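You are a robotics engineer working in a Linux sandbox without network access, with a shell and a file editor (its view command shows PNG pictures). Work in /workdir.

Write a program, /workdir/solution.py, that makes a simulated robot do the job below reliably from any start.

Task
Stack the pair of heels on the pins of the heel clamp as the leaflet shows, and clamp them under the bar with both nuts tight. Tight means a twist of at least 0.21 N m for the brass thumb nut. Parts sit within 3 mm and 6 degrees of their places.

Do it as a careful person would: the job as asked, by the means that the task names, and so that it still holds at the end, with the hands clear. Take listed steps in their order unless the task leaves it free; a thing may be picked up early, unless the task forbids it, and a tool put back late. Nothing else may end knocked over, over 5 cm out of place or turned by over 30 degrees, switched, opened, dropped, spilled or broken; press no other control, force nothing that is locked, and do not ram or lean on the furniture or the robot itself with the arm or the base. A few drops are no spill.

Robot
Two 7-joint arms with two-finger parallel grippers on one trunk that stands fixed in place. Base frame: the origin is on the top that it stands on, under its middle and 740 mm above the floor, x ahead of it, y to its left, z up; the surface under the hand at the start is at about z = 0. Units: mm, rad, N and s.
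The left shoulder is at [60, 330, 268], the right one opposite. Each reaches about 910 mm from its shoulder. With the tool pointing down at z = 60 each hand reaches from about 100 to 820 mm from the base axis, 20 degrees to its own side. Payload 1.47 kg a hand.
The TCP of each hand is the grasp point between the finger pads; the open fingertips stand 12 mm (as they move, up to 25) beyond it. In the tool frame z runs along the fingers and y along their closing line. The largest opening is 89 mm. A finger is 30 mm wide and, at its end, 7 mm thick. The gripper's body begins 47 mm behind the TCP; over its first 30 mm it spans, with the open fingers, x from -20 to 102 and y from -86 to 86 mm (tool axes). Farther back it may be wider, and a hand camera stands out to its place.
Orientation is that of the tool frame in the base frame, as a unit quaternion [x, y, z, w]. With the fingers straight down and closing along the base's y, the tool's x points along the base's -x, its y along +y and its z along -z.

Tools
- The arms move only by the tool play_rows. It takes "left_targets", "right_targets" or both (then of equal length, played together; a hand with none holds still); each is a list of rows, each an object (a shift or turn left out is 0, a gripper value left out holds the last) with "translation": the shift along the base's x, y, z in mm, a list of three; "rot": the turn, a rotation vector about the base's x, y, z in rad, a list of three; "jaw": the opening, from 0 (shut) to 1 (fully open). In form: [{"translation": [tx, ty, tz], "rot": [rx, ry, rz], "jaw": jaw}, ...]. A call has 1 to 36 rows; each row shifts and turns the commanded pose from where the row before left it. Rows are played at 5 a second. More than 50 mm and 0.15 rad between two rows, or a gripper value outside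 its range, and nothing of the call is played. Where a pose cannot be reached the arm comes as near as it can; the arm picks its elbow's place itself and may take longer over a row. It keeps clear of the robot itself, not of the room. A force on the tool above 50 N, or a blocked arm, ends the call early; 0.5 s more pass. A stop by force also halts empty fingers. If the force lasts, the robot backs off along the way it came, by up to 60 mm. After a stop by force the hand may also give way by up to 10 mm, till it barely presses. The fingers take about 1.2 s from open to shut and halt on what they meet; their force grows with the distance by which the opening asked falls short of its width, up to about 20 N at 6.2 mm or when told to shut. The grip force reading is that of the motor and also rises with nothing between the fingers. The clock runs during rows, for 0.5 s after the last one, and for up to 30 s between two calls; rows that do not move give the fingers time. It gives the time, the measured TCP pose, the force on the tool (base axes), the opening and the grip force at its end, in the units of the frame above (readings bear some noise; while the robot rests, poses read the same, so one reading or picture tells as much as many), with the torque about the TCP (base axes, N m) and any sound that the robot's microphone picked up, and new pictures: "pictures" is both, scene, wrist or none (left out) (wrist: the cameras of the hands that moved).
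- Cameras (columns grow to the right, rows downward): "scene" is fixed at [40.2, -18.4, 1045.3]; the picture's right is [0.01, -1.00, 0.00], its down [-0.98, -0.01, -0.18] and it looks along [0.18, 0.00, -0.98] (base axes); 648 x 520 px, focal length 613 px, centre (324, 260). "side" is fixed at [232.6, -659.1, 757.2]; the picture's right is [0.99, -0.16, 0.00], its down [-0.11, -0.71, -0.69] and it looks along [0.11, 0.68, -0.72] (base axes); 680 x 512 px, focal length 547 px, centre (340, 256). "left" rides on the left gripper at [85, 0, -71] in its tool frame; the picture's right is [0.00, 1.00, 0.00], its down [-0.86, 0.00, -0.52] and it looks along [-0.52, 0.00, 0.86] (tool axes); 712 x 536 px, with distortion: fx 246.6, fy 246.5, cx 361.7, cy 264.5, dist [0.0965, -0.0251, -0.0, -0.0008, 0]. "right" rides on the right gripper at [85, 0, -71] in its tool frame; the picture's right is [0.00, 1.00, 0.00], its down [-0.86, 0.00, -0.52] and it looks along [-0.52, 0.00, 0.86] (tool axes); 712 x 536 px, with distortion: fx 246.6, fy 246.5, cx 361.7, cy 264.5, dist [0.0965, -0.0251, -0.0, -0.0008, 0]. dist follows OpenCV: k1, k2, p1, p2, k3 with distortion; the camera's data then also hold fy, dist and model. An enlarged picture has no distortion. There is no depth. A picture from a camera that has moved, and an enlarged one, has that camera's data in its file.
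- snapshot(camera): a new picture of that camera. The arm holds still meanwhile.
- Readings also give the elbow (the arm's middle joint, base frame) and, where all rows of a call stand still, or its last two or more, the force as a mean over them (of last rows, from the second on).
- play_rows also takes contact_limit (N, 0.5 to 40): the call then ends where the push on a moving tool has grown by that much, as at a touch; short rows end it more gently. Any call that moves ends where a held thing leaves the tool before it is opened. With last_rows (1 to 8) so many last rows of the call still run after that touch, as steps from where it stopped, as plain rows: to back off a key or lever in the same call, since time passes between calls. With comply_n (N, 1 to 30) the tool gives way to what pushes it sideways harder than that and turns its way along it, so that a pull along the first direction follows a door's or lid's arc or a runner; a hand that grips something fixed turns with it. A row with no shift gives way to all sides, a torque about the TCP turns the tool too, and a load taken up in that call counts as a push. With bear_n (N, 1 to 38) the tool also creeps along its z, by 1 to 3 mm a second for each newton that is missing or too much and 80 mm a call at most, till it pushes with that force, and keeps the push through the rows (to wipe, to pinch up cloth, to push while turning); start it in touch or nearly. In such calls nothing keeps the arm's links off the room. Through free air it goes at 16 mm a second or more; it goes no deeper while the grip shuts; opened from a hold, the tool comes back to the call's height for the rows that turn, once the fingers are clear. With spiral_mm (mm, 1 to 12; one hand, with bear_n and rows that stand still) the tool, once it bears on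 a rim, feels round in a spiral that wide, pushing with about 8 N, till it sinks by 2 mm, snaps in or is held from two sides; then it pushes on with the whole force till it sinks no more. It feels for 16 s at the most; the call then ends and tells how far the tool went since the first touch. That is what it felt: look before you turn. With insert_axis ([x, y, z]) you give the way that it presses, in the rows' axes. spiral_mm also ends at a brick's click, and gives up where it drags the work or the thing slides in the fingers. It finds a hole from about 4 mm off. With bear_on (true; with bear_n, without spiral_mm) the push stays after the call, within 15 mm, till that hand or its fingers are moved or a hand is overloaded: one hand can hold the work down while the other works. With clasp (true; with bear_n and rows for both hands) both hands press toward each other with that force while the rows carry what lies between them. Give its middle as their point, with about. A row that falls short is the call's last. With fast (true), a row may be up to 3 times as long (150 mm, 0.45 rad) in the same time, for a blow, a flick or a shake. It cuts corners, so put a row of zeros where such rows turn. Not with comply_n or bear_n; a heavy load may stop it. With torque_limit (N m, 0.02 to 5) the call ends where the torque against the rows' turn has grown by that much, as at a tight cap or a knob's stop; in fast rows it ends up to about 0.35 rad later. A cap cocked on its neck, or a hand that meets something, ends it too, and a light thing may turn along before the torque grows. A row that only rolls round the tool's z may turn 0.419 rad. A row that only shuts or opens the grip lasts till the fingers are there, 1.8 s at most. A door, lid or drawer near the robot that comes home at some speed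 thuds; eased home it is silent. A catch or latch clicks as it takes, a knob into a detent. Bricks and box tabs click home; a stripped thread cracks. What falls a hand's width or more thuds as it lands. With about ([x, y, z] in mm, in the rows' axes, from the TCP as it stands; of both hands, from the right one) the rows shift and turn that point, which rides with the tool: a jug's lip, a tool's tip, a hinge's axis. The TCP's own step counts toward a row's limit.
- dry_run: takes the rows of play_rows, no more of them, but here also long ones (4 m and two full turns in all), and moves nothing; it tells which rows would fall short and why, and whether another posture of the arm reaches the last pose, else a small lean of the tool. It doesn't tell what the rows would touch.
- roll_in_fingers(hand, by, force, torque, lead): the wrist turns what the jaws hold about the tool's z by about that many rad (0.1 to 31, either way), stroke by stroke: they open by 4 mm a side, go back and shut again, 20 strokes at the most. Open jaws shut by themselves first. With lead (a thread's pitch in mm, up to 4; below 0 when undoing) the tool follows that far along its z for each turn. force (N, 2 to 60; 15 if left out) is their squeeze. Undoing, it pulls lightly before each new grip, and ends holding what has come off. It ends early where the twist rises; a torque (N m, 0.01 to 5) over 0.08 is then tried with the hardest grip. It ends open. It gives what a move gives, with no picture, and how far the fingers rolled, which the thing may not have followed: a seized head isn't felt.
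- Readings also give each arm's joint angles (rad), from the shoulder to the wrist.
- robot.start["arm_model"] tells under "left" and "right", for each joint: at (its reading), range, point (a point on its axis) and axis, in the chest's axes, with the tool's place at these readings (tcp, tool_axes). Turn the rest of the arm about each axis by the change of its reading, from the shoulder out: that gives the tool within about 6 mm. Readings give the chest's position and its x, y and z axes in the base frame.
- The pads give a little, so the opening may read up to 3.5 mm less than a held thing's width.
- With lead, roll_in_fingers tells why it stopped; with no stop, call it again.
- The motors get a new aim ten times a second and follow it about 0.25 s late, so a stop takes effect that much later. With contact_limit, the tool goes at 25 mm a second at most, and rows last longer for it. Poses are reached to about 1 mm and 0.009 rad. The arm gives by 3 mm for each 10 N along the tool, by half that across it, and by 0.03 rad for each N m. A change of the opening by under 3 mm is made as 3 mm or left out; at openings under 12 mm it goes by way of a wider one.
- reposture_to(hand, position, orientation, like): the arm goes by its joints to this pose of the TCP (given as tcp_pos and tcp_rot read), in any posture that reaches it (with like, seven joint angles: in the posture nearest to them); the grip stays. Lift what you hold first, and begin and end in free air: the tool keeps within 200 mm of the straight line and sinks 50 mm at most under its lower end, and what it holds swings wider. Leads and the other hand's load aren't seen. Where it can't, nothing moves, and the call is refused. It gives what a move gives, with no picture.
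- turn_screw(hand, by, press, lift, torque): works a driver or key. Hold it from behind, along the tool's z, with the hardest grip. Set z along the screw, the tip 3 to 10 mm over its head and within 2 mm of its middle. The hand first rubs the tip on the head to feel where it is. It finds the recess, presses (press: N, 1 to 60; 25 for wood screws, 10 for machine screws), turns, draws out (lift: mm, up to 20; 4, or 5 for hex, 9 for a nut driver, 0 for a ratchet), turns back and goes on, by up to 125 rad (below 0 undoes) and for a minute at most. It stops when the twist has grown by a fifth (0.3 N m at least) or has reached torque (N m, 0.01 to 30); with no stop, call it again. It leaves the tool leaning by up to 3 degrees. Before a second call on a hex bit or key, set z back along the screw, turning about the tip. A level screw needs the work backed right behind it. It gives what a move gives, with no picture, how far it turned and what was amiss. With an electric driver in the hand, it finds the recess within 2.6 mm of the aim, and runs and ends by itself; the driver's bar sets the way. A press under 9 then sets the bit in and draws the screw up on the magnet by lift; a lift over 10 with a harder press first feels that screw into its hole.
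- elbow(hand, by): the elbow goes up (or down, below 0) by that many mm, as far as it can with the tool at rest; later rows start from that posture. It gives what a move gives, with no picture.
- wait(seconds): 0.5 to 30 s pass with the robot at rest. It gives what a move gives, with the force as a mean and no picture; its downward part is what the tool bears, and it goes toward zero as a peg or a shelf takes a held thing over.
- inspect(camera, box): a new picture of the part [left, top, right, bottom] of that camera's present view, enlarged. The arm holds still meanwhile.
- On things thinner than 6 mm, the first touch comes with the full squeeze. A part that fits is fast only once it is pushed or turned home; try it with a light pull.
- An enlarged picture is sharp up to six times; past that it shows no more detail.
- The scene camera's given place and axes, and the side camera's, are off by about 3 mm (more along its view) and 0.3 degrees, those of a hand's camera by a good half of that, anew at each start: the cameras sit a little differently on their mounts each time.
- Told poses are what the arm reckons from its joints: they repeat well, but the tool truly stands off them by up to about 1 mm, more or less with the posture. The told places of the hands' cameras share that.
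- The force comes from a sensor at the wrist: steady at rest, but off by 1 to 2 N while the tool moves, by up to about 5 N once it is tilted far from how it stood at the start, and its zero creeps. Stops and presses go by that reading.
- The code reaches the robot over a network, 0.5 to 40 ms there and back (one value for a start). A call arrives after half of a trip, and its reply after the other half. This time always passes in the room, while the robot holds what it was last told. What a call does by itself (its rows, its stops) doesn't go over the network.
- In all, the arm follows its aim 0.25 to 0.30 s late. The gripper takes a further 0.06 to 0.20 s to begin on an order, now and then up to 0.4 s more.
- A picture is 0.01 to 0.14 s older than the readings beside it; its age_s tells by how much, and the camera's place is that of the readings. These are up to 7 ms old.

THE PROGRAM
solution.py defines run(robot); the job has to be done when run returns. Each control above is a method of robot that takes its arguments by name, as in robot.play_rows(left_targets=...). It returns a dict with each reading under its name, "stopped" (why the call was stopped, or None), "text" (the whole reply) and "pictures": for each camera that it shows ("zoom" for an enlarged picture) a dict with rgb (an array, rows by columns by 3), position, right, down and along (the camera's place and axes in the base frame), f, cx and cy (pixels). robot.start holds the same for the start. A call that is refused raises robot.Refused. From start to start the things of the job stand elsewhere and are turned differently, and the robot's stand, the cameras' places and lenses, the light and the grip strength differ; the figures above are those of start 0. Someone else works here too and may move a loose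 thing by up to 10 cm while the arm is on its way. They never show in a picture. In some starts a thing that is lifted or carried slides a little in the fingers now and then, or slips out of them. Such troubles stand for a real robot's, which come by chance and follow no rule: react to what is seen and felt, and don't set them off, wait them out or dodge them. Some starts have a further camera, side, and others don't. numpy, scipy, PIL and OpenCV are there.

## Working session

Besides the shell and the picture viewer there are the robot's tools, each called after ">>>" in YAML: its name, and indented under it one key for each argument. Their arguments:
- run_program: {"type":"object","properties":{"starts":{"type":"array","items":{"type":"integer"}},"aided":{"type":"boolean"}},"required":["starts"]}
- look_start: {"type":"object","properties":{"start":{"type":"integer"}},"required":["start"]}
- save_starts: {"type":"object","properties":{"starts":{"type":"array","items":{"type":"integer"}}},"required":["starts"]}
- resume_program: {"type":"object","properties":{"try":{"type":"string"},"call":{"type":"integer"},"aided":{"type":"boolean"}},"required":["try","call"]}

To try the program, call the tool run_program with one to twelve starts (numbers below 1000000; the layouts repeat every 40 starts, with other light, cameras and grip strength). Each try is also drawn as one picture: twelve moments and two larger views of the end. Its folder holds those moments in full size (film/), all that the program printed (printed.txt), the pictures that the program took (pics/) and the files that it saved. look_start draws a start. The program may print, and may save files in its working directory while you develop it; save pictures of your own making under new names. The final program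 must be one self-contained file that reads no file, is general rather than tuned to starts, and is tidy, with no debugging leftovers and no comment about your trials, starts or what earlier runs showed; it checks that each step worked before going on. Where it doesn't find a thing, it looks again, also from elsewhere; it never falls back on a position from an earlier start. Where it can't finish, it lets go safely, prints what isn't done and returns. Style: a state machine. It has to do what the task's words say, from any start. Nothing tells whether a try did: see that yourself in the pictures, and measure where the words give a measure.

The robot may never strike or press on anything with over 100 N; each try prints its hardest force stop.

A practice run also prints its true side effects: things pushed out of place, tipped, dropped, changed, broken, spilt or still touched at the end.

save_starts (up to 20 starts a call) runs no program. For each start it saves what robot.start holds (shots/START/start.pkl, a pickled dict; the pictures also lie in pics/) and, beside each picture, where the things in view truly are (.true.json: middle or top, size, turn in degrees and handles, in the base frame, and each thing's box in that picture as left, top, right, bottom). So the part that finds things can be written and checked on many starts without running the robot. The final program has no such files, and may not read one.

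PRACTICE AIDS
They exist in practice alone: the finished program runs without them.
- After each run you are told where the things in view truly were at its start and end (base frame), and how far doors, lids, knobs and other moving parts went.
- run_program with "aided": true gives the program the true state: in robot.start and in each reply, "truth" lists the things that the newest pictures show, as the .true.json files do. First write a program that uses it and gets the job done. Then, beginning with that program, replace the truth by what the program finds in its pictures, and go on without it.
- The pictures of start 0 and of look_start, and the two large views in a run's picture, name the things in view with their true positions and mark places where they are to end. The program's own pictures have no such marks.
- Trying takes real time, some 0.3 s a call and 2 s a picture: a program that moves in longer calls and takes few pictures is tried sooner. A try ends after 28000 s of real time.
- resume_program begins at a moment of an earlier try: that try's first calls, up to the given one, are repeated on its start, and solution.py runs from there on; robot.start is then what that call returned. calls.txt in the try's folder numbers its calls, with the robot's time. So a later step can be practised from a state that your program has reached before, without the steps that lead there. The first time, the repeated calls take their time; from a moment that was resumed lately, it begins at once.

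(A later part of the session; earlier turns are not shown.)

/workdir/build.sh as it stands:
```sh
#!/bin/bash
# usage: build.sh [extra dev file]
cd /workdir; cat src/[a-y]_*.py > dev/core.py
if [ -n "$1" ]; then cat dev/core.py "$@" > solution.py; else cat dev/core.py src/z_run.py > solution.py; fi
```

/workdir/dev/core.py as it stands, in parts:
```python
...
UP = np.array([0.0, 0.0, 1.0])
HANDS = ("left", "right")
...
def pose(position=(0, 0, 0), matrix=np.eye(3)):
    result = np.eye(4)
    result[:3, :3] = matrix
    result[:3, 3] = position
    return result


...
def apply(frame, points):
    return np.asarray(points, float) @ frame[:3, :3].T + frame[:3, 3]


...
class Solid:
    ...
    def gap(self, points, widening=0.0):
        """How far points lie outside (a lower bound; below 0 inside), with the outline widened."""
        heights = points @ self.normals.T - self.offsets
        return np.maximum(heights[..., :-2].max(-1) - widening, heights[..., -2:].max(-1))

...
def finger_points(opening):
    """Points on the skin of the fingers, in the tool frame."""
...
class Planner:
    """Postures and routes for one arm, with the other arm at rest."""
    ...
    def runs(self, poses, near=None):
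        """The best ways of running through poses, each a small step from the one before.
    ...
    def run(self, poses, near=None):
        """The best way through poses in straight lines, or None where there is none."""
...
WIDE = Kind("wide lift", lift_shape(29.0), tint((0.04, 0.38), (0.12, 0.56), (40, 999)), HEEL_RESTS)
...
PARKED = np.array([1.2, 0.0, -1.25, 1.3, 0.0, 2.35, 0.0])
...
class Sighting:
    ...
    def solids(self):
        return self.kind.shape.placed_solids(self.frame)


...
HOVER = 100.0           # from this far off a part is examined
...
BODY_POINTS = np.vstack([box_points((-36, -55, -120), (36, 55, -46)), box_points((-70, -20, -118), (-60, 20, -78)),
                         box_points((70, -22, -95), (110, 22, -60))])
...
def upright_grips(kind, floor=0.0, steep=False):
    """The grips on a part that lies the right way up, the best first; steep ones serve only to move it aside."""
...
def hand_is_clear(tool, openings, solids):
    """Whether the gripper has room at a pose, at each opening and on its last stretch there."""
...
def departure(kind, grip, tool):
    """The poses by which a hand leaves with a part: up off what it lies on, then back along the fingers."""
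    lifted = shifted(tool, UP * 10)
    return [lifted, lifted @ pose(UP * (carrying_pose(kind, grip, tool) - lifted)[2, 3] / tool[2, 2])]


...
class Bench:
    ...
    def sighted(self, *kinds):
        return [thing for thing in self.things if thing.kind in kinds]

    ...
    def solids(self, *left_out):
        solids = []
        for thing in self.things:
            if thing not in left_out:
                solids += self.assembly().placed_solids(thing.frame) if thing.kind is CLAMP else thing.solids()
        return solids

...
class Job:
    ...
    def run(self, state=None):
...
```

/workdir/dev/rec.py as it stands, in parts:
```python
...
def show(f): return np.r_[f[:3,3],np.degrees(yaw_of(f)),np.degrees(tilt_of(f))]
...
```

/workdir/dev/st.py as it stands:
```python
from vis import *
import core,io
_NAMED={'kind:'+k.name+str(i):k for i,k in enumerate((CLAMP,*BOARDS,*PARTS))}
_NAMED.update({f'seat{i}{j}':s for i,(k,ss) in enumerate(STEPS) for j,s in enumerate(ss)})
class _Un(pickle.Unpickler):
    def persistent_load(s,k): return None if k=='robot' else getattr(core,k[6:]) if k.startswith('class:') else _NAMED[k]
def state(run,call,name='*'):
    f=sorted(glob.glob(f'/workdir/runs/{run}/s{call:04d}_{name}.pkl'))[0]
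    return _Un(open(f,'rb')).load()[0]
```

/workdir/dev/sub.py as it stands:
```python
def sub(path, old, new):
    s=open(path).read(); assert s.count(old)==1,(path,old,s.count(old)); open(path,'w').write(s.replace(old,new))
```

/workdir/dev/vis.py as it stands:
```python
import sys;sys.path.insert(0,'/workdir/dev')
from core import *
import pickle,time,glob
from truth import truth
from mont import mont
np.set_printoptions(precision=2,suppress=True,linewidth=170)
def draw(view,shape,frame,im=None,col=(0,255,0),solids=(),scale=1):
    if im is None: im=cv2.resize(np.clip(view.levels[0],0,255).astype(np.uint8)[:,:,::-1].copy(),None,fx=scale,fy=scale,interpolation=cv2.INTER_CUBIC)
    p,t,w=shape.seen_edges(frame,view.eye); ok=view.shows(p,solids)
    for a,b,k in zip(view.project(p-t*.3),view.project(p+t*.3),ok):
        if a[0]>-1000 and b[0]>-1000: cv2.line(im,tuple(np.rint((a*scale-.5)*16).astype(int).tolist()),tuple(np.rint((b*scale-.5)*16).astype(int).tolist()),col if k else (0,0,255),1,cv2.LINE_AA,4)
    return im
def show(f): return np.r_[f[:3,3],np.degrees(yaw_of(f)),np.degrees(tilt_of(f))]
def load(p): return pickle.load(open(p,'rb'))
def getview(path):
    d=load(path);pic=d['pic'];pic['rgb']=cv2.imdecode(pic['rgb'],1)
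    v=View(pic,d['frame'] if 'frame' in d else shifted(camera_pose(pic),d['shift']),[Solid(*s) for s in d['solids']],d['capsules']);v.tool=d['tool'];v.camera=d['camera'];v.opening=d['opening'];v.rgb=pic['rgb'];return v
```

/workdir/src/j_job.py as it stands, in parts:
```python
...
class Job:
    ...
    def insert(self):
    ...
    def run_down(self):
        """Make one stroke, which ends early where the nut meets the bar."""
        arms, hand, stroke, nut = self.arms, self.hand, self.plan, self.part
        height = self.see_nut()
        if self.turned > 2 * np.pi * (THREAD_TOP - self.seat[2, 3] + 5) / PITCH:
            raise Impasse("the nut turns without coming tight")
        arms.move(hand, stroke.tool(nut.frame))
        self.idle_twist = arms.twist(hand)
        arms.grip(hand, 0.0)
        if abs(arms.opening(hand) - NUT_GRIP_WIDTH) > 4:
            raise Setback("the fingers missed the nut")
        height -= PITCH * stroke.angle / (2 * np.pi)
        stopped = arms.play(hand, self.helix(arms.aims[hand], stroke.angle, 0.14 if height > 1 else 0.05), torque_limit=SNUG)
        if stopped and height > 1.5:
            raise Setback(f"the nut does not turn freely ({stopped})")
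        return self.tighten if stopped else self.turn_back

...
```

```bash
cd /workdir; grep -v "^   fit fingers" runs/021_start24/log.txt | cut -c1-175 | awk 'NR<62' ; echo ...; grep -n "== tighten" runs/021_start24/log.txt; awk '/== tighten/{f=1} f{print; if (/== choose/) f=0}' runs/021_start24/log.txt | cut -c1-175
```

```text
== choose c344 t452.7 cpu1 bar 
== examine c344 t452.7 cpu3 thumb nut left grip0.0 cost1.4
   c345 t457.3 repo r   -> [356.5, -21.2, 286.6] F[-0.3, 0.4, 0.1] T[-0.07, -0.06, 0.02] o32.5 g0.1 
   c346 t459.5 repo r   -> [367.6, -345.8, 474.8] F[-0.3, 0.5, 0.2] T[-0.06, -0.06, 0.03] o32.5 g0.1 
   c347 t461.5 repo l   -> [253.0, -117.4, 309.6] F[-0.1, 0.1, -0.3] T[-0.01, -0.02, -0.04] o56.0 g0.1 
   c348 t463.0 repo l   -> [190.0, -255.0, 135.6] F[-0.1, 0.0, -0.4] T[-0.01, 0.0, -0.02] o56.0 g0.1 
   c349 t464.1 play l n1 d[0. 0. 0.] r[0. 0. 0.] jaw43  -> [189.9, -255.0, 135.4] F[-0.2, 0.1, -0.4] T[-0.01, -0.02, -0.02] o43.1 g0.0 
   fit thumb nut v[1] [ 188.45 -255.35    8.71    8.89    0.13] sup0.87 seen1.00 moved[ 0.65 -2.07 -1.04] 1.2
   c351 t466.2 play l n3 d[ -1.56  -0.49 -62.67] r[-0.6 -0.7  0.8]  -> [188.4, -255.0, 72.9] F[-0.1, 0.2, -0.6] T[-0.02, -0.02, -0.02] o43.1 g0.0 
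   fit thumb nut v[2] [ 188.14 -255.34    8.64    8.76    0.16] sup0.86 seen1.00 moved[-0.31  0.01 -0.07] 0.2
== grasp c352 t466.2 cpu6 thumb nut 
   c353 t468.0 play l n1 d[-0.4   0.02 -4.07] r[-0.  -0.1 -0.1]  -> [187.3, -255.0, 68.6] F[0.0, 0.1, -0.3] T[-0.02, 0.01, -0.01] o43.1 g0.0 
   c354 t471.0 play l n12 d[  0.06   0.08 -34.  ] r[0. 0. 0.] {'contact_limit': 5.0} -> [187.7, -255.2, 35.7] F[-0.2, 0.2, -0.5] T[-0.03, -0.02, -0.02] o43.1 g0.0 
   c355 t472.3 play l n1 d[0. 0. 0.] r[0. 0. 0.] jaw0  -> [187.8, -255.0, 35.4] F[-0.1, 0.2, -0.4] T[-0.01, -0.02, -0.02] o27.6 g28.2 
   c356 t473.1 play l n1 d[ 0.  0. 10.] r[0. 0. 0.]  -> [187.1, -254.9, 44.9] F[0.0, 0.2, -1.4] T[-0.03, 0.02, -0.03] o27.6 g27.6 
   c357 t475.1 play l n7 d[-0.14 -0.17 77.42] r[0. 0. 0.]  -> [187.6, -256.0, 123.7] F[-0.2, 0.3, -1.5] T[-0.05, -0.02, -0.03] o27.6 g27.3 
== carry c357 t475.1 cpu6 thumb nut 
   c358 t477.0 repo r   -> [367.7, -345.3, 474.7] F[-0.3, 0.5, 0.2] T[-0.06, -0.05, 0.03] o32.5 g0.0 
   c359 t479.5 repo l   -> [191.0, 71.1, 122.2] F[-0.2, -0.1, -1.2] T[0.02, -0.03, -0.03] o27.6 g28.1 
== align c359 t479.5 cpu6 thumb nut 
   fit thumb nut v[3] [190.86  70.97  94.91 -74.95   0.13] sup0.91 seen0.72 moved[-0.08 -0.18 -1.06] 8.1
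   fit assembly v[4] [295.65  58.52  -0.22 173.03   0.12] sup0.64 seen0.46 moved[-0.26  1.03 -0.1 ] 0.19
   c362 t480.9 play l n2 d[0.39 0.27 1.13] r[ 0.1 -0.1  8. ]  -> [191.9, 70.4, 122.8] F[0.0, 0.3, -0.7] T[-0.04, 0.01, -0.02] o27.6 g28.3 
   c363 t481.9 play l n2 d[  0.     0.   -22.49] r[-0. -0.  0.]  -> [191.5, 71.0, 101.1] F[0.1, 0.2, -1.0] T[-0.04, 0.03, -0.01] o27.6 g28.1 
   fit thumb nut v[5] [191.35  70.76  73.9  -67.87   0.41] sup0.90 seen0.73 moved[-0.1  -0.1   0.09] 0.6
   fit assembly v[6] [296.05  58.03   0.25 173.05   0.16] sup0.69 seen0.36 moved[ 0.4  -0.49  0.47] 0.06
== insert c365 t481.9 cpu7 thumb nut 
   c366 t483.1 play l n1 d[ 0.08 -0.04 -2.09] r[ 0.3 -0.   0.5]  -> [192.6, 70.4, 99.1] F[-0.3, 0.3, -1.1] T[-0.05, -0.04, -0.03] o27.6 g27.9 
   c367 t485.6 play l n10 d[ 0.   0.  -9.5] r[-0.  0.  0.] {'contact_limit': 4.0} -> [191.4, 71.3, 91.2] F[0.1, -0.6, -3.3] T[-0.08, -0.01, -0.05] o27.6 g28.0 stopped in row 1
   c368 t486.5 play l n1 d[0. 0. 0.] r[0. 0. 0.] jaw37  -> [192.4, 70.7, 92.2] F[0.0, 0.1, -0.7] T[-0.02, 0.02, -0.03] o36.9 g0.1 
   c369 t487.7 play l n3 d[ 0.    0.   26.29] r[0. 0. 0.]  -> [191.8, 70.6, 118.3] F[-0.1, 0.1, -0.7] T[-0.02, 0.0, -0.03] o36.9 g0.0 
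== check c369 t487.7 cpu7 thumb nut 
   fit thumb nut v[7] [191.27  71.07  64.51 -67.05   0.19] sup0.87 seen1.00 moved[-0.06 -0.22  0.51] 0.4
== choose c370 t487.7 cpu8 thumb nut 
== engage c370 t487.7 cpu8 thumb nut 
   c371 t495.0 repo l   -> [367.9, 345.6, 475.1] F[-0.1, 0.0, -0.9] T[-0.01, 0.04, -0.03] o36.9 g0.1 
   c372 t497.0 repo r   -> [396.9, -98.2, 299.9] F[0.1, 0.5, 0.1] T[-0.07, -0.01, 0.02] o32.5 g0.1 
   c373 t498.9 repo r   -> [190.7, 71.6, 143.6] F[-0.2, 0.6, 0.2] T[-0.09, -0.01, 0.02] o32.5 g0.1 
   c374 t499.9 play r n1 d[0. 0. 0.] r[0. 0. 0.] jaw37  -> [191.6, 71.1, 143.4] F[-0.2, 0.2, 0.2] T[-0.05, -0.03, 0.02] o36.5 g0.1 
   fit thumb nut v[8] [191.58  70.65  64.36  -7.56   0.46] sup0.89 seen1.00 moved[ 0.32 -0.42 -0.15] 7.6
   c376 t501.3 play r n2 d[  0.88  -0.95 -31.52] r[ 0.2  0.3 -0.1]  -> [192.6, 70.7, 111.6] F[0.2, 0.5, 0.3] T[-0.08, 0.02, 0.03] o36.5 g0.1 
   fit thumb nut v[9] [191.82  70.67  64.14  -7.49   0.46] sup0.89 seen1.00 moved[ 0.24  0.02 -0.21] 7.5
   c378 t503.9 play r n9 d[  0.24   0.02 -20.21] r[0. 0. 0.] {'contact_limit': 5.0} -> [192.1, 70.5, 92.1] F[0.1, 0.1, 0.3] T[-0.02, 0.01, 0.02] o36.5 g0.1 
== run_down c378 t503.9 cpu12 thumb nut 
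   fit thumb nut v[10] [191.59  70.56  63.99  -7.7    0.56] sup0.86 seen1.00 moved[-0.23 -0.11 -0.16] 7.7
   c380 t505.0 play r n1 d[-0.23 -0.11 -0.16] r[-0.  0.  0.]  -> [192.1, 70.4, 92.1] F[0.1, 0.2, 0.1] T[-0.04, 0.01, 0.02] o36.5 g0.0 
   c381 t506.2 play r n1 d[0. 0. 0.] r[0. 0. 0.] jaw0  -> [192.0, 70.8, 92.1] F[-0.1, 1.7, 0.1] T[-0.02, 0.04, 0.02] o27.6 g27.6 
   c382 t513.6 play r n34 d[ 0.    0.   -0.94] r[  -0.    0. -270.] {'torque_limit': 0.12} -> [191.9, 70.8, 91.3] F[1.1, 4.3, 0.4] T[-0.09, -0.02, 0.06] o27.6 g28.0 
== turn_back c382 t513.6 cpu13 thumb nut 
   c383 t515.1 play r n1 d[0. 0. 0.] r[0. 0. 0.] jaw37  -> [191.9, 70.9, 91.3] F[-0.2, 0.2, 0.3] T[-0.04, -0.04, 0.03] o36.9 g0.0 
   c384 t522.5 play r n34 d[ 0.05 -0.39  0.94] r[  0.   0. 270.]  -> [192.0, 70.3, 92.1] F[0.2, 0.3, 0.2] T[-0.05, 0.03, 0.02] o36.9 g0.1 
== run_down c384 t522.5 cpu13 thumb nut 
   fit thumb nut v[11] [191.57  70.71  63.28  -8.1    0.53] sup0.87 seen1.00 moved[-0.01  0.15  0.23] 8.1
   c386 t523.6 play r n1 d[-0.38  0.2  -1.24] r[-0.3 -0.5  0.3]  -> [191.8, 70.9, 90.6] F[-0.1, 0.4, 0.4] T[-0.06, -0.01, 0.02] o36.9 g0.0 
   c387 t524.8 play r n1 d[0. 0. 0.] r[0. 0. 0.] jaw0  -> [191.7, 71.0, 90.6] F[-0.2, 0.2, 0.4] T[-0.09, -0.04, 0.02] o27.6 g27.7 
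   c388 t532.9 play r n34 d[ 0.    0.   -0.94] r[   0.   -0. -270.] {'torque_limit': 0.12} -> [191.9, 70.6, 89.7] F[0.3, 2.1, 0.1] T[-0.02, -0.03, 0.0] o27.6 g27.6 
== turn_back c388 t532.9 cpu13 thumb nut 
   c389 t534.9 play r n1 d[0. 0. 0.] r[0. 0. 0.] jaw37  -> [191.8, 70.2, 90.3] F[0.1, 0.3, 0.2] T[-0.05, 0.01, 0.03] o36.9 g0.0 
   c390 t542.3 play r n34 d[-0.01  0.08  0.94] r[ -0.   0. 270.]  -> [191.9, 70.0, 90.8] F[-0.2, 0.2, 0.0] T[-0.05, -0.03, 0.01] o36.9 g0.2 
== run_down c390 t542.3 cpu13 thumb nut 
   fit thumb nut v[12] [191.7   70.54  62.11  -8.07   0.51] sup0.87 seen1.00 moved[ 0.13 -0.17 -0.23] 8.1
...
115:== tighten c432 t668.6 cpu16 thumb nut 
229:== tighten c521 t878.3 cpu29 thumb nut 
242:== tighten c531 t893.8 cpu29 thumb nut 
== tighten c432 t668.6 cpu16 thumb nut 
   c433 t669.5 play r n2 d[ 0.    0.01 -0.01] r[ 0. -0. -2.]  -> [190.9, 70.5, 83.7] F[-0.1, 0.4, 0.6] T[-0.06, -0.02, 0.1] o27.6 g28.1 
   c434 t670.5 play r n2 d[ 0.    0.01 -0.01] r[-0.  0. -2.]  -> [190.9, 70.5, 83.7] F[0.1, 0.1, 0.2] T[-0.03, -0.05, 0.17] o27.6 g27.6 
   c435 t671.5 play r n2 d[ 0.    0.01 -0.01] r[ 0.  0. -2.]  -> [190.9, 70.6, 83.7] F[0.0, -0.2, 0.7] T[-0.05, -0.06, 0.18] o27.6 g28.2 
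   c436 t672.4 play r n2 d[ 0.    0.01 -0.01] r[ 0. -0. -2.]  -> [190.9, 70.6, 83.7] F[-0.2, 0.3, 0.1] T[-0.05, -0.07, 0.22] o27.6 g27.8 
   c437 t673.4 play r n2 d[ 0.    0.01 -0.01] r[ 0.  0. -2.]  -> [190.9, 70.6, 83.7] F[0.2, 0.3, 0.3] T[-0.06, 0.04, 0.17] o27.6 g28.0 
   c438 t674.4 play r n2 d[ 0.    0.01 -0.01] r[-0. -0. -2.]  -> [190.9, 70.7, 83.7] F[0.4, 0.6, 0.0] T[-0.08, -0.01, 0.26] o27.6 g27.2 
   c439 t675.3 play r n2 d[ 0.    0.01 -0.01] r[-0. -0. -2.]  -> [190.9, 70.7, 83.7] F[-0.1, 0.1, -0.1] T[-0.06, -0.06, 0.32] o27.6 g27.8 
   c440 t676.3 play r n2 d[ 0.    0.01 -0.01] r[ 0.  0. -2.]  -> [190.8, 70.7, 83.7] F[-0.2, -0.4, 1.1] T[-0.08, -0.1, 0.32] o27.6 g28.1 
   c441 t677.2 play r n2 d[ 0.01  0.   -0.01] r[ 0. -0. -2.]  -> [190.8, 70.7, 83.6] F[-0.3, -0.4, 0.9] T[-0.02, -0.03, 0.35] o27.6 g28.1 
   c442 t678.2 play r n2 d[ 0.01  0.   -0.01] r[ 0.  0. -2.]  -> [190.8, 70.8, 83.6] F[-0.1, 0.4, 0.2] T[-0.04, -0.03, 0.36] o27.6 g28.1 
   c443 t679.2 play r n2 d[ 0.01  0.   -0.01] r[ 0. -0. -2.]  -> [190.7, 70.8, 83.6] F[0.1, 0.2, 0.2] T[-0.07, -0.06, 0.51] o27.9 g28.0 
   c444 t680.1 play r n1 d[0. 0. 0.] r[0. 0. 0.] jaw37  -> [190.7, 70.8, 83.6] F[-0.2, 0.4, 0.2] T[-0.08, -0.04, 0.02] o36.9 g0.1 
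   c445 t681.3 play r n3 d[ 0.    0.   34.73] r[0. 0. 0.]  -> [190.6, 70.2, 118.7] F[0.0, 0.2, 0.0] T[-0.04, 0.0, 0.01] o36.9 g0.0 
== choose c445 t681.3 cpu16 thumb nut 
== tighten c521 t878.3 cpu29 thumb nut 
   c522 t879.2 play r n2 d[-0.    0.   -0.01] r[ 0.  0. -2.]  -> [399.7, 44.5, 82.9] F[0.3, -0.2, 0.0] T[-0.04, 0.04, 0.1] o27.6 g28.0 
   c523 t880.2 play r n2 d[-0.    0.   -0.01] r[-0. -0. -2.]  -> [399.7, 44.5, 82.9] F[0.4, -0.1, 0.0] T[-0.07, -0.02, 0.19] o27.6 g28.0 
   c524 t881.2 play r n2 d[-0.    0.   -0.01] r[ 0.  0. -2.]  -> [399.7, 44.6, 82.9] F[0.2, 0.2, 0.1] T[-0.05, -0.01, 0.17] o27.6 g27.4 
   c525 t882.1 play r n2 d[-0.    0.   -0.01] r[-0.  0. -2.]  -> [399.7, 44.6, 82.9] F[0.0, 0.0, 0.3] T[-0.01, -0.01, 0.26] o27.6 g28.1 
== turn_back c525 t882.1 cpu29 thumb nut 
   c526 t883.3 play r n1 d[0. 0. 0.] r[0. 0. 0.] jaw37  -> [399.7, 44.6, 82.9] F[0.3, 0.2, 0.3] T[-0.04, 0.03, 0.02] o36.9 g0.1 
   c527 t890.7 play r n34 d[0.03 0.07 0.94] r[ -0.    0.  270.7]  -> [399.3, 44.4, 82.7] F[-0.2, 0.2, 0.2] T[-0.03, -0.05, 0.01] o36.9 g0.1 
== run_down c527 t890.7 cpu29 thumb nut 
   fit thumb nut v[36] [399.66  45.18  56.47   6.75   0.17] sup0.87 seen1.00 moved[ 0.13  0.21 -0.  ] 6.8
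   c529 t891.8 play r n1 d[-0.07  0.5   0.35] r[ 0.1  0.  -0.5]  -> [399.8, 45.2, 83.1] F[-0.1, 0.2, 0.1] T[-0.03, -0.03, 0.01] o36.9 g0.1 
   c530 t892.9 play r n1 d[0. 0. 0.] r[0. 0. 0.] jaw0  -> [399.6, 44.7, 83.0] F[1.2, 1.8, 0.2] T[0.01, -0.04, 0.01] o27.6 g27.6 
   c531 t893.8 play r n36 d[ 0.    0.   -0.36] r[  -0.     0.  -102.3] {'torque_limit': 0.12} -> [399.6, 44.9, 83.0] F[0.2, 0.9, 0.7] T[0.01, 0.1, -0.18] o27.6 g27.8 stopped i
== tighten c531 t893.8 cpu29 thumb nut 
   c532 t894.8 play r n2 d[-0.01  0.   -0.01] r[ 0.  0. -2.]  -> [399.6, 45.0, 83.0] F[0.8, 0.4, 0.1] T[-0.11, -0.1, 0.23] o27.6 g28.1 
   c533 t895.7 play r n2 d[-0.01  0.   -0.01] r[ 0.  0. -2.]  -> [399.6, 45.0, 83.0] F[0.6, 0.3, -0.1] T[-0.04, -0.02, 0.25] o27.6 g27.7 
   c534 t896.7 play r n2 d[-0.01  0.   -0.01] r[ 0. -0. -2.]  -> [399.6, 45.0, 83.0] F[0.5, 0.3, 0.1] T[-0.07, -0.04, 0.35] o27.6 g27.7 
   c535 t897.7 play r n2 d[-0.01  0.   -0.01] r[-0.  0. -2.]  -> [399.5, 45.1, 83.0] F[0.1, 0.1, 0.2] T[-0.03, -0.02, 0.43] o27.6 g27.8 
   c536 t898.8 play r n1 d[0. 0. 0.] r[0. 0. 0.] jaw37  -> [399.5, 45.1, 83.0] F[0.0, 0.1, 0.1] T[-0.02, -0.02, 0.01] o36.9 g0.1 
   c537 t900.0 play r n3 d[ 0.   0.  35.3] r[0. 0. 0.]  -> [399.1, 45.1, 118.5] F[0.1, 0.4, 0.0] T[-0.06, -0.01, 0.01] o36.9 g0.1 
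== choose c537 t900.0 cpu30 thumb nut 
```

View /workdir/runs/021_start24/film.png

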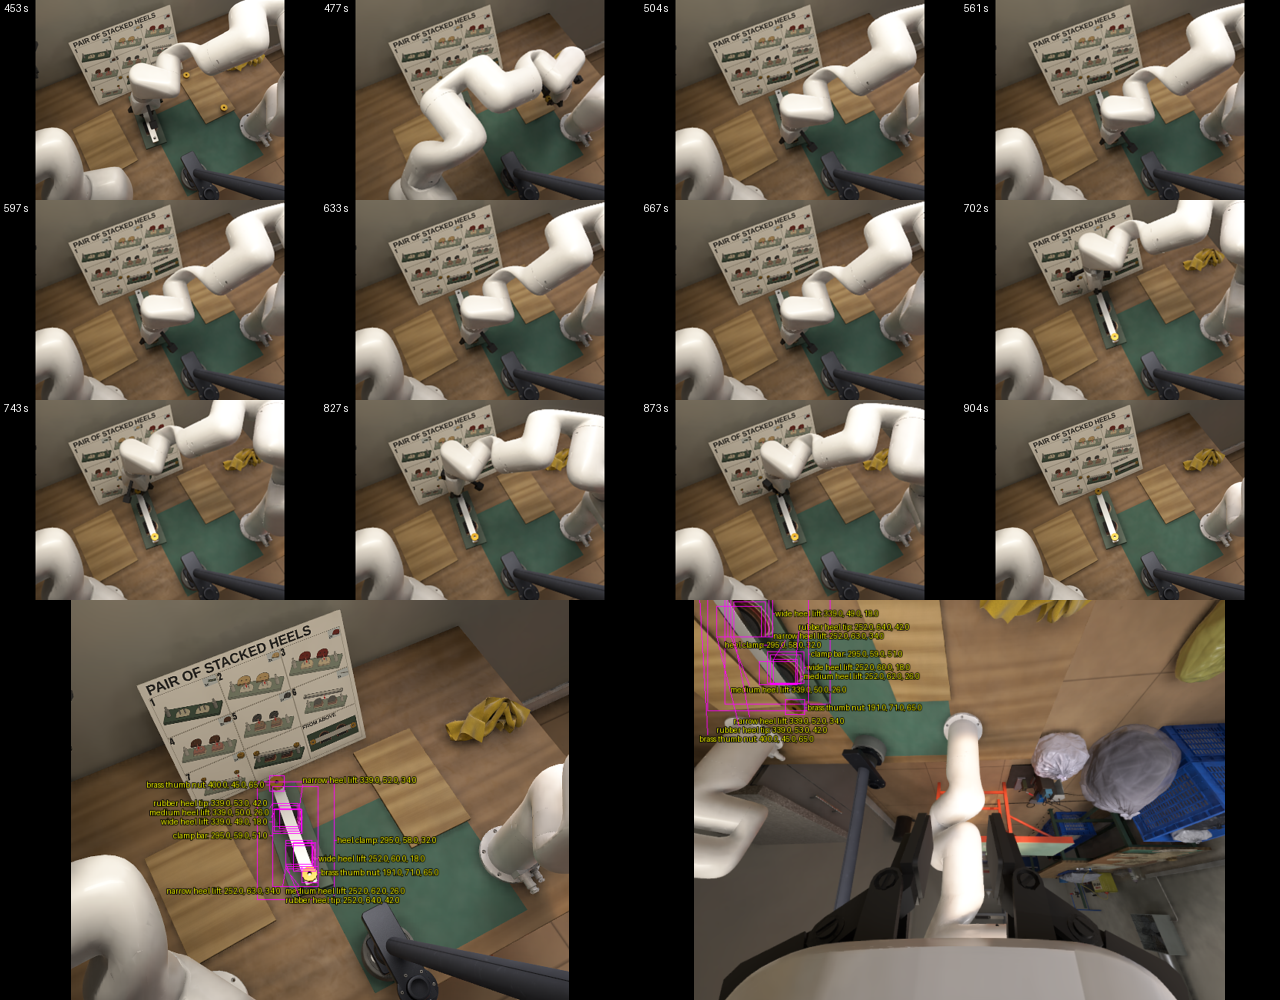

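```bash
cd /workdir; for d in runs/01[0-2]* runs/02*; do echo $d $(stat -c '%y' $d/solution.py | cut -c12-19) $(stat -c '%y' $d/log.txt | cut -c12-19) $(tail -1 $d/calls.txt); done; ls -l --time-style=full-iso runs/021_start24/*.pkl | awk '{print $7,$9}' | sort | sed -n '1p;10p;20p;40p;60p;80p;$p'; du -sh runs; df -h /workdir | tail -1
```

```text
runs/010_start24 07:47:57 07:51:53 74 108.3 s play_rows
runs/010_start26 07:47:55 07:51:16 55 92.1 s inspect
runs/011_start24 07:55:02 07:58:50 116 158.6 s inspect
runs/012_start11 08:46:12 09:14:14 420 836.4 s inspect
runs/012_start16 08:45:37 08:51:52 88 157.6 s inspect
runs/012_start22 08:45:38 09:03:25 354 409.3 s inspect
runs/012_start24 08:46:08 09:04:12 385 452.7 s inspect
runs/012_start26 08:46:09 09:07:12 462 493.2 s inspect
runs/012_start4 08:45:37 08:50:19 68 111.1 s reposture_to
runs/012_start7 08:45:37 09:06:28 399 489.8 s inspect
runs/012_start9 08:46:13 09:04:32 385 417.0 s play_rows
runs/020_start24 10:19:37 10:32:02 543 718.1 s inspect
runs/021_start24 10:41:25 11:13:08 588 903.6 s reposture_to
10:41:28.603505072 runs/021_start24/s0344_choose.pkl
10:42:30.189042598 runs/021_start24/v005.pkl
10:43:25.335414440 runs/021_start24/v010.pkl
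10:53:16.951529484 runs/021_start24/s0420_run_down.pkl
10:59:06.711541539 runs/021_start24/s0467_choose.pkl
11:06:36.914025833 runs/021_start24/v033.pkl
11:13:05.075570432 runs/021_start24/s0537_finish.pkl
1.5G	runs
/dev/vda        252G  3.3G   78G   4% /
```

```bash
cd /workdir; ls -l --time-style=full-iso runs/021_start24/s0*.pkl | awk '{print substr($7,1,8),$9}' | sort | sed 's/runs.021_start24.//' | head -36 | tr '\n' ' '; echo; grep "^==" runs/021_start24/log.txt | head -36 | cut -d' ' -f2-4 | tr '\n' ';'
```

```text
10:41:28 s0344_choose.pkl 10:41:31 s0344_examine.pkl 10:41:52 s0352_grasp.pkl 10:42:06 s0357_carry.pkl 10:42:18 s0359_align.pkl 10:42:33 s0365_insert.pkl 10:42:51 s0369_check.pkl 10:42:53 s0370_choose.pkl 10:42:53 s0370_engage.pkl 10:43:22 s0378_run_down.pkl 10:44:33 s0382_turn_back.pkl 10:44:48 s0384_run_down.pkl 10:46:04 s0388_turn_back.pkl 10:46:19 s0390_run_down.pkl 10:47:33 s0394_turn_back.pkl 10:47:47 s0396_run_down.pkl 10:48:58 s0400_turn_back.pkl 10:49:11 s0402_run_down.pkl 10:50:20 s0406_turn_back.pkl 10:50:33 s0408_run_down.pkl 10:51:39 s0412_turn_back.pkl 10:51:52 s0414_run_down.pkl 10:53:03 s0418_turn_back.pkl 10:53:16 s0420_run_down.pkl 10:56:06 s0426_turn_back.pkl 10:56:22 s0428_run_down.pkl 10:56:40 s0432_tighten.pkl 10:57:48 s0445_choose.pkl 10:57:50 s0445_examine.pkl 10:58:06 s0450_grasp.pkl 10:58:21 s0455_carry.pkl 10:58:30 s0456_align.pkl 10:58:44 s0462_insert.pkl 10:59:04 s0466_check.pkl 10:59:06 s0467_choose.pkl 10:59:06 s0467_engage.pkl 
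choose c344 t452.7;examine c344 t452.7;grasp c352 t466.2;carry c357 t475.1;align c359 t479.5;insert c365 t481.9;check c369 t487.7;choose c370 t487.7;engage c370 t487.7;run_down c378 t503.9;turn_back c382 t513.6;run_down c384 t522.5;turn_back c388 t532.9;run_down c390 t542.3;turn_back c394 t552.0;run_down c396 t560.3;turn_back c400 t570.0;run_down c402 t578.5;turn_back c406 t588.2;run_down c408 t596.7;turn_back c412 t606.5;run_down c414 t614.9;turn_back c418 t624.7;run_down c420 t633.1;turn_back c426 t656.3;run_down c428 t664.8;tighten c432 t668.6;choose c445 t681.3;examine c445 t681.3;grasp c450 t689.9;carry c455 t698.8;align c456 t702.2;insert c462 t704.6;check c466 t710.8;choose c467 t710.8;engage c467 t710.8;
```

```bash
cd /workdir
python3 - <<'EOF'
import sys; sys.path.insert(0,'/workdir/dev')
from sub import sub
sub('/workdir/src/j_job.py',"0.14 if height > 1 else 0.05","0.14 if height > 1 else 0.08")
EOF
./build.sh; ls runs/012_start16/s0* runs/012_start9/s0* | tail -50 | tr '\n' ' '; grep -v "^   c" runs/012_start16/log.txt | tail -30 | cut -c1-170; cat runs/012_start16/printed.txt
```

```text
runs/012_start9/s0208_choose.pkl runs/012_start9/s0208_examine.pkl runs/012_start9/s0214_grasp.pkl runs/012_start9/s0219_recover.pkl runs/012_start9/s0220_carry.pkl runs/012_start9/s0221_align.pkl runs/012_start9/s0227_insert.pkl runs/012_start9/s0231_check.pkl runs/012_start9/s0232_choose.pkl runs/012_start9/s0232_examine.pkl runs/012_start9/s0238_grasp.pkl runs/012_start9/s0243_carry.pkl runs/012_start9/s0244_align.pkl runs/012_start9/s0252_insert.pkl runs/012_start9/s0254_recover.pkl runs/012_start9/s0255_carry.pkl runs/012_start9/s0256_align.pkl runs/012_start9/s0261_insert.pkl runs/012_start9/s0263_recover.pkl runs/012_start9/s0264_carry.pkl runs/012_start9/s0265_align.pkl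 runs/012_start9/s0270_insert.pkl runs/012_start9/s0272_recover.pkl runs/012_start9/s0273_carry.pkl runs/012_start9/s0274_align.pkl runs/012_start9/s0279_insert.pkl runs/012_start9/s0281_recover.pkl runs/012_start9/s0282_carry.pkl runs/012_start9/s0283_align.pkl runs/012_start9/s0288_insert.pkl runs/012_start9/s0290_recover.pkl runs/012_start9/s0291_carry.pkl runs/012_start9/s0292_align.pkl runs/012_start9/s0297_insert.pkl runs/012_start9/s0299_recover.pkl runs/012_start9/s0300_carry.pkl runs/012_start9/s0301_align.pkl runs/012_start9/s0306_insert.pkl runs/012_start9/s0308_recover.pkl runs/012_start9/s0309_carry.pkl runs/012_start9/s0310_align.pkl runs/012_start9/s0315_insert.pkl runs/012_start9/s0317_recover.pkl runs/012_start9/s0318_carry.pkl runs/012_start9/s0319_align.pkl runs/012_start9/s0324_insert.pkl runs/012_start9/s0326_recover.pkl runs/012_start9/s0327_carry.pkl runs/012_start9/s0328_align.pkl runs/012_start9/s0333_insert.pkl    fit narrow lift v[23] [119.5   74.49   7.47 144.91   0.13] sup0.92 seen1.00 moved[1.13 0.02 1.09] 0.7
   fit narrow lift v[24] [240.25 -22.33   7.19 -79.72   0.58] sup0.88 seen1.00 moved[-0.05  0.09 -0.51] 1.8
== choose c27 t40.8 cpu36 None 
== examine c27 t40.8 cpu38 wide lift left grip0.0 cost1.1
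   fit wide lift v[25] [ 341.74   65.8     7.82 -157.82    0.11] sup0.91 seen1.00 moved[ 2.11 -0.45  1.79] 3.4
   fit wide lift v[26] [ 341.3    66.23    7.19 -157.84    0.05] sup0.88 seen1.00 moved[-0.44  0.43 -0.64] 0.1
== grasp c34 t61.8 cpu40 wide lift 
== carry c39 t71.1 cpu40 wide lift 
== align c41 t74.5 cpu40 wide lift 
   fit wide lift v[27] [ 175.53 -214.24   96.23  178.11    0.03] sup0.81 seen0.87 moved[-0.29 -0.08 -0.18] 0.1
   fit assembly v[28] [ 220.75 -215.17   -0.56  178.32    0.06] sup0.83 seen0.51 moved[ 1.63  0.85 -0.03] 0.22
   fit wide lift v[29] [ 176.07 -213.92   46.11  178.1     0.26] sup0.87 seen0.87 moved[-0.16  0.26  0.2 ] 0.1
   fit assembly v[30] [ 220.61 -215.25   -0.14  178.27    0.1 ] sup0.89 seen0.60 moved[-0.14 -0.09  0.42] 0.07
== insert c46 t76.9 cpu40 wide lift 
== check c50 t86.7 cpu40 wide lift 
   fit wide lift v[31] [ 176.1  -214.35   13.75  178.1     0.1 ] sup0.86 seen0.88 moved[-0.12 -0.12 -0.08] 0.1
!! Setback the wide lift is not where it was let go
== recover c51 t86.7 cpu41 wide lift 
== search c51 t86.7 cpu41 wide lift 
   fit wide lift v[34] [ 145.37 -364.22   49.17  171.58   11.48] sup0.28 seen1.00 moved[-1.4  -3.49 -3.73] 5.1
   fit wide lift v[37] [104.96 -23.32   5.76 -97.62  10.86] sup0.94 seen0.87 moved[-12.31   2.51 -17.21] 2.9
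   fit wide lift v[39] [ 175.31 -214.79   13.27  177.97    0.09] sup0.91 seen0.88 moved[ -6.45   8.11 -13.1 ] 2.4
   fit wide lift v[40] [ 339.42 -419.61    4.11  174.74    3.02] sup0.37 seen0.82 moved[0.43 0.82 0.41] 2.9
   fit wide lift v[41] [ 146.11 -402.18    8.3   175.09   15.45] sup0.40 seen0.83 moved[2.42 0.68 0.87] 9.8
   fit wide lift v[44] [105.08 -23.21   5.92 -97.61  10.87] sup0.90 seen0.91 moved[-13.47  -8.83 -18.57] 5.6
   fit wide lift v[47] [ 144.94 -400.24    6.04  173.92   15.12] sup0.44 seen0.75 moved[-1.15  0.03  0.13] 9.1
   fit wide lift v[50] [ 157.21 -393.59   52.05  174.9     9.49] sup0.40 seen0.87 moved[0.22 0.03 0.54] 4.9
   fit wide lift v[52] [248.85 -22.64  20.41 -79.36   3.43] sup0.41 seen1.00 moved[-0.39 -0.02 -4.26] 4.6
   fit wide lift v[54] [112.53 -22.47  11.93 -97.79  11.72] sup0.87 seen0.98 moved[  1.94   0.3  -13.43] 22.9
== choose c85 t144.4 cpu86 wide lift 
Setback: the wide lift is not where it was let go.
Impasse: no hand can take up a wide lift.
```

View /workdir/runs/012_start16/film.png

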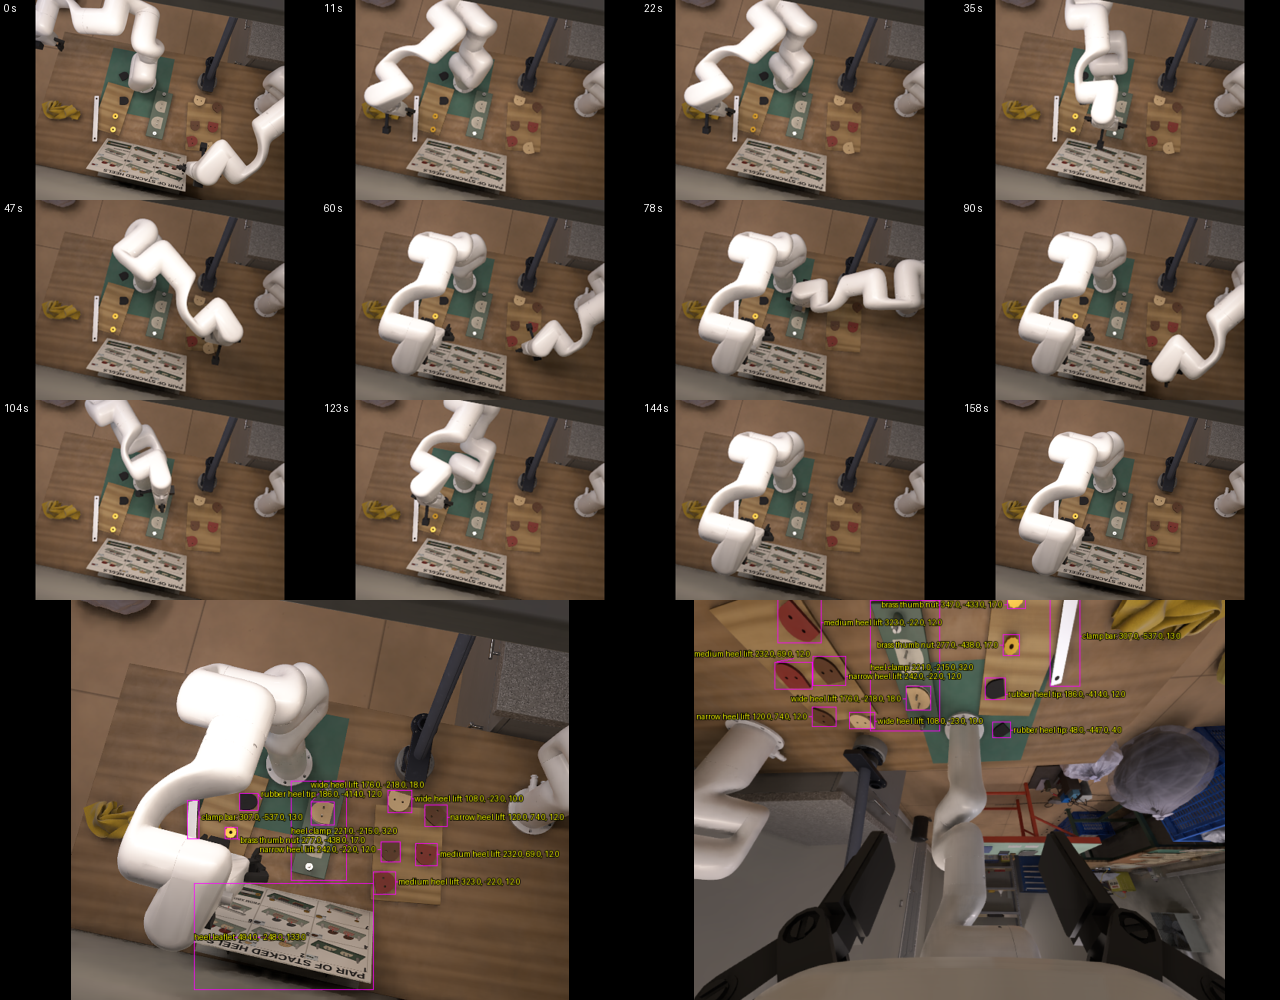

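```bash
cd /workdir/dev; python3 - <<'EOF'
from sub import sub
sub('st.py',"    return _Un(open(f,'rb')).load()[0]","""    job=_Un(open(f,'rb')).load()[0]
    job.arms.room.__dict__.setdefault('refused',{h:[] for h in HANDS})
    job.arms.loads={h:v for h,v in job.arms.loads.items() if v is not None}
    return job""")
EOF
cat > t14.py <<'EOF'
from st import *
from collections import Counter
job=state('012_start16',85);b=job.bench;a=job.arms
for t in b.things:print(t.kind.name,show(t.frame))
part=b.sighted(WIDE)[0];sol=b.solids(part)
for g in upright_grips(WIDE,steep=True):
    tool=g.tool(part.frame)
    m=next((gap for gap in (14, 10, 7) if hand_is_clear(tool, (g.width, g.width + gap), sol)), None)
    fingers=apply(tool,finger_points(g.width+7))
    L=f'{g.cost:.1f} z{tool[:3,2]} x{tool[:3,0]} m{m} low{fingers[:,2].min():.1f} gap{min(s.gap(fingers,2.5).min() for s in sol):.1f} body{apply(tool,BODY_POINTS)[:,2].min():.0f}'
    for h in HANDS:
        pl=Planner(h,a.room,PARKED)
        c,w,gp=pl.runs([tool]);L+=f' {h[0]}{gp.max() if gp.size else -99:.0f}'
        L+='+' if pl.run([tool @ pose(-HOVER * UP), tool, *departure(part.kind, g, tool)]) else '-'
    print(L)
EOF
python3 t14.py
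```

```text
board [ 233.29 -460.97   -2.68  174.88    0.03]
rubber tip [ 184.37 -414.51    7.23   12.19    0.09]
rubber tip [  46.34 -447.23   -0.98   41.06    0.06]
bar [ 305.97 -537.76    8.06   11.91    0.77]
thumb nut [ 345.76 -434.39    9.02   24.85    0.22]
thumb nut [ 275.91 -439.08    7.98   12.88    0.55]
clamp [ 220.61 -215.25   -0.14  178.27    0.1 ]
board [235.48  23.35  -2.59   7.15   0.  ]
wide lift [104.51 -23.24   5.2  -97.52  10.71]
medium lift [228.87  69.04   7.22 -90.83   0.3 ]
medium lift [322.42 -24.02   7.86  21.84   0.26]
narrow lift [119.5   74.49   7.47 144.91   0.13]
narrow lift [240.25 -22.33   7.19 -79.72   0.58]
wide lift [112.53 -22.47  11.93 -97.79  11.72]
0.0 z[ 0.18  0.02 -0.98] x[-0.13 -0.99 -0.04] mNone low1.2 gap-0.7 body62 l-44- r-44-
0.0 z[ 0.18  0.02 -0.98] x[0.13 0.99 0.04] mNone low1.2 gap-0.7 body62 l-44- r-44-
0.7 z[ 0.18  0.02 -0.98] x[ 0.97 -0.13  0.18] mNone low3.7 gap-0.3 body63 l-32- r-32-
0.7 z[ 0.18  0.02 -0.98] x[-0.97  0.13 -0.18] mNone low3.7 gap-0.3 body63 l-33- r-33-
0.9 z[ 0.18  0.02 -0.98] x[-0.13 -0.99 -0.04] mNone low0.9 gap-0.7 body62 l-38- r-38-
0.9 z[ 0.18  0.02 -0.98] x[-0.13 -0.99 -0.04] mNone low1.5 gap-0.7 body63 l-47- r-47-
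0.9 z[ 0.18  0.02 -0.98] x[0.13 0.99 0.04] mNone low1.5 gap-0.7 body63 l-47- r-47-
0.9 z[ 0.18  0.02 -0.98] x[0.13 0.99 0.04] mNone low0.9 gap-0.7 body62 l-38- r-38-
1.5 z[ 0.16 -0.15 -0.98] x[-0.16 -0.98  0.12] mNone low2.1 gap-2.8 body61 l-46- r-46-
1.5 z[ 0.2   0.19 -0.96] x[-0.09 -0.97 -0.21] mNone low1.4 gap-2.7 body57 l-34- r-34-
1.5 z[ 0.2   0.19 -0.96] x[0.09 0.97 0.21] mNone low1.4 gap-2.7 body57 l-34- r-34-
1.5 z[ 0.16 -0.15 -0.98] x[ 0.16  0.98 -0.12] mNone low2.1 gap-2.8 body61 l-46- r-46-
1.6 z[ 0.18  0.02 -0.98] x[ 0.97 -0.13  0.18] mNone low5.0 gap-0.2 body65 l-30- r-30-
1.6 z[ 0.18  0.02 -0.98] x[ 0.97 -0.13  0.18] mNone low2.5 gap-0.1 body62 l-37- r-37-
1.6 z[ 0.18  0.02 -0.98] x[-0.97  0.13 -0.18] mNone low2.5 gap-0.1 body62 l-37- r-37-
1.6 z[ 0.18  0.02 -0.98] x[-0.97  0.13 -0.18] mNone low5.0 gap-0.2 body65 l-33- r-33-
2.2 z[ 0.35 -0.   -0.94] x[ 0.93 -0.13  0.34] mNone low4.6 gap-1.1 body58 l-41- r-41-
2.2 z[ 0.02  0.04 -1.  ] x[ 0.99 -0.13  0.01] mNone low7.2 gap-0.8 body72 l-21- r-21-
2.2 z[ 0.02  0.04 -1.  ] x[-0.99  0.13 -0.01] mNone low7.2 gap-0.8 body72 l-39- r-39-
2.2 z[ 0.35 -0.   -0.94] x[-0.93  0.13 -0.34] mNone low4.6 gap-1.1 body47 l-44- r-44-
3.0 z[ 0.13 -0.32 -0.94] x[-0.18 -0.94  0.3 ] mNone low2.0 gap-3.6 body54 l-43- r-43-
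3.0 z[ 0.22  0.36 -0.91] x[-0.06 -0.92 -0.38] mNone low1.5 gap-3.9 body41 l-23- r-23-
3.0 z[ 0.22  0.36 -0.91] x[0.06 0.92 0.38] mNone low1.5 gap-3.9 body50 l-23- r-23-
3.0 z[ 0.13 -0.32 -0.94] x[ 0.18  0.94 -0.3 ] mNone low2.0 gap-3.6 body52 l-43- r-43-
3.7 z[ 0.51 -0.03 -0.86] x[ 0.85 -0.13  0.51] mNone low4.9 gap-1.0 body49 l-56- r-56-
3.7 z[-0.16  0.06 -0.98] x[ 0.98 -0.12 -0.17] mNone low7.1 gap-1.0 body67 l-11- r-11-
3.7 z[-0.16  0.06 -0.98] x[-0.98  0.12  0.17] mNone low7.1 gap-1.0 body67 l-20- r-20-
3.7 z[ 0.51 -0.03 -0.86] x[-0.85  0.13 -0.51] mNone low4.9 gap-1.0 body25 l-56- r-56-
4.5 z[ 0.1  -0.46 -0.88] x[-0.2  -0.88  0.43] mNone low1.8 gap-3.4 body47 l-44- r-44-
4.5 z[ 0.22  0.49 -0.84] x[-0.02 -0.86 -0.51] mNone low1.5 gap-3.4 body23 l-18- r-18-
4.5 z[ 0.22  0.49 -0.84] x[0.02 0.86 0.51] mNone low1.5 gap-3.4 body43 l-18- r-18-
4.5 z[ 0.1  -0.46 -0.88] x[ 0.2   0.88 -0.43] mNone low1.8 gap-3.4 body34 l-44- r-44-
5.0 z[ 0.07 -0.58 -0.81] x[-0.21 -0.8   0.56] mNone low1.6 gap-3.8 body39 l-35- r-35-
5.0 z[ 0.22  0.62 -0.76] x[ 0.01 -0.78 -0.63] mNone low1.4 gap-3.8 body4 l-12- r-12-
5.0 z[ 0.22  0.62 -0.76] x[-0.01  0.78  0.63] mNone low1.4 gap-3.8 body34 l-12- r-12-
5.0 z[ 0.07 -0.58 -0.81] x[ 0.21  0.8  -0.56] mNone low1.6 gap-3.8 body15 l-35- r-35-
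5.2 z[ 0.63 -0.05 -0.78] x[ 0.77 -0.13  0.63] mNone low5.2 gap-0.9 body41 l-57- r-57-
5.2 z[-0.3   0.08 -0.95] x[ 0.94 -0.11 -0.31] mNone low6.6 gap-1.0 body53 l-2- r-2-
5.2 z[-0.3   0.08 -0.95] x[-0.94  0.11  0.31] mNone low6.6 gap-1.0 body61 l-5- r-5-
5.2 z[ 0.63 -0.05 -0.78] x[-0.77  0.13 -0.63] mNone low5.2 gap-0.9 body7 l-57- r-57-
5.7 z[ 0.74 -0.06 -0.67] x[ 0.66 -0.12  0.74] mNone low5.1 gap-0.9 body30 l-61- r-61-
5.7 z[-0.44  0.1  -0.89] x[ 0.89 -0.09 -0.45] mNone low6.3 gap-1.0 body34 l10+ r10+
5.7 z[-0.44  0.1  -0.89] x[-0.89  0.09  0.45] mNone low6.3 gap-1.0 body54 l3- r3-
5.7 z[ 0.74 -0.06 -0.67] x[-0.66  0.12 -0.74] mNone low5.1 gap-0.9 body-12 l-61- r-61-
6.0 z[ 0.04 -0.7  -0.72] x[-0.22 -0.7   0.67] mNone low1.6 gap-2.5 body31 l-24- r-24-
6.0 z[ 0.22  0.72 -0.65] x[ 0.04 -0.68 -0.74] mNone low1.1 gap-2.5 body-15 l-25- r-25-
6.0 z[ 0.22  0.72 -0.65] x[-0.04  0.68  0.74] mNone low1.1 gap-2.5 body25 l-5- r-5-
6.0 z[ 0.04 -0.7  -0.72] x[ 0.22  0.7  -0.67] mNone low1.6 gap-2.5 body-3 l-24- r-24-
6.7 z[ 0.83 -0.08 -0.55] x[ 0.55 -0.11  0.83] mNone low4.6 gap-0.9 body13 l-65- r-65-
6.7 z[-0.57  0.11 -0.81] x[ 0.81 -0.08 -0.58] mNone low6.2 gap-1.0 body16 l3- r3-
6.7 z[-0.57  0.11 -0.81] x[-0.81  0.08  0.58] mNone low6.2 gap-1.0 body46 l11+ r11+
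6.7 z[ 0.83 -0.08 -0.55] x[-0.55  0.11 -0.83] mNone low4.6 gap-0.9 body-30 l-54- r-54-
```

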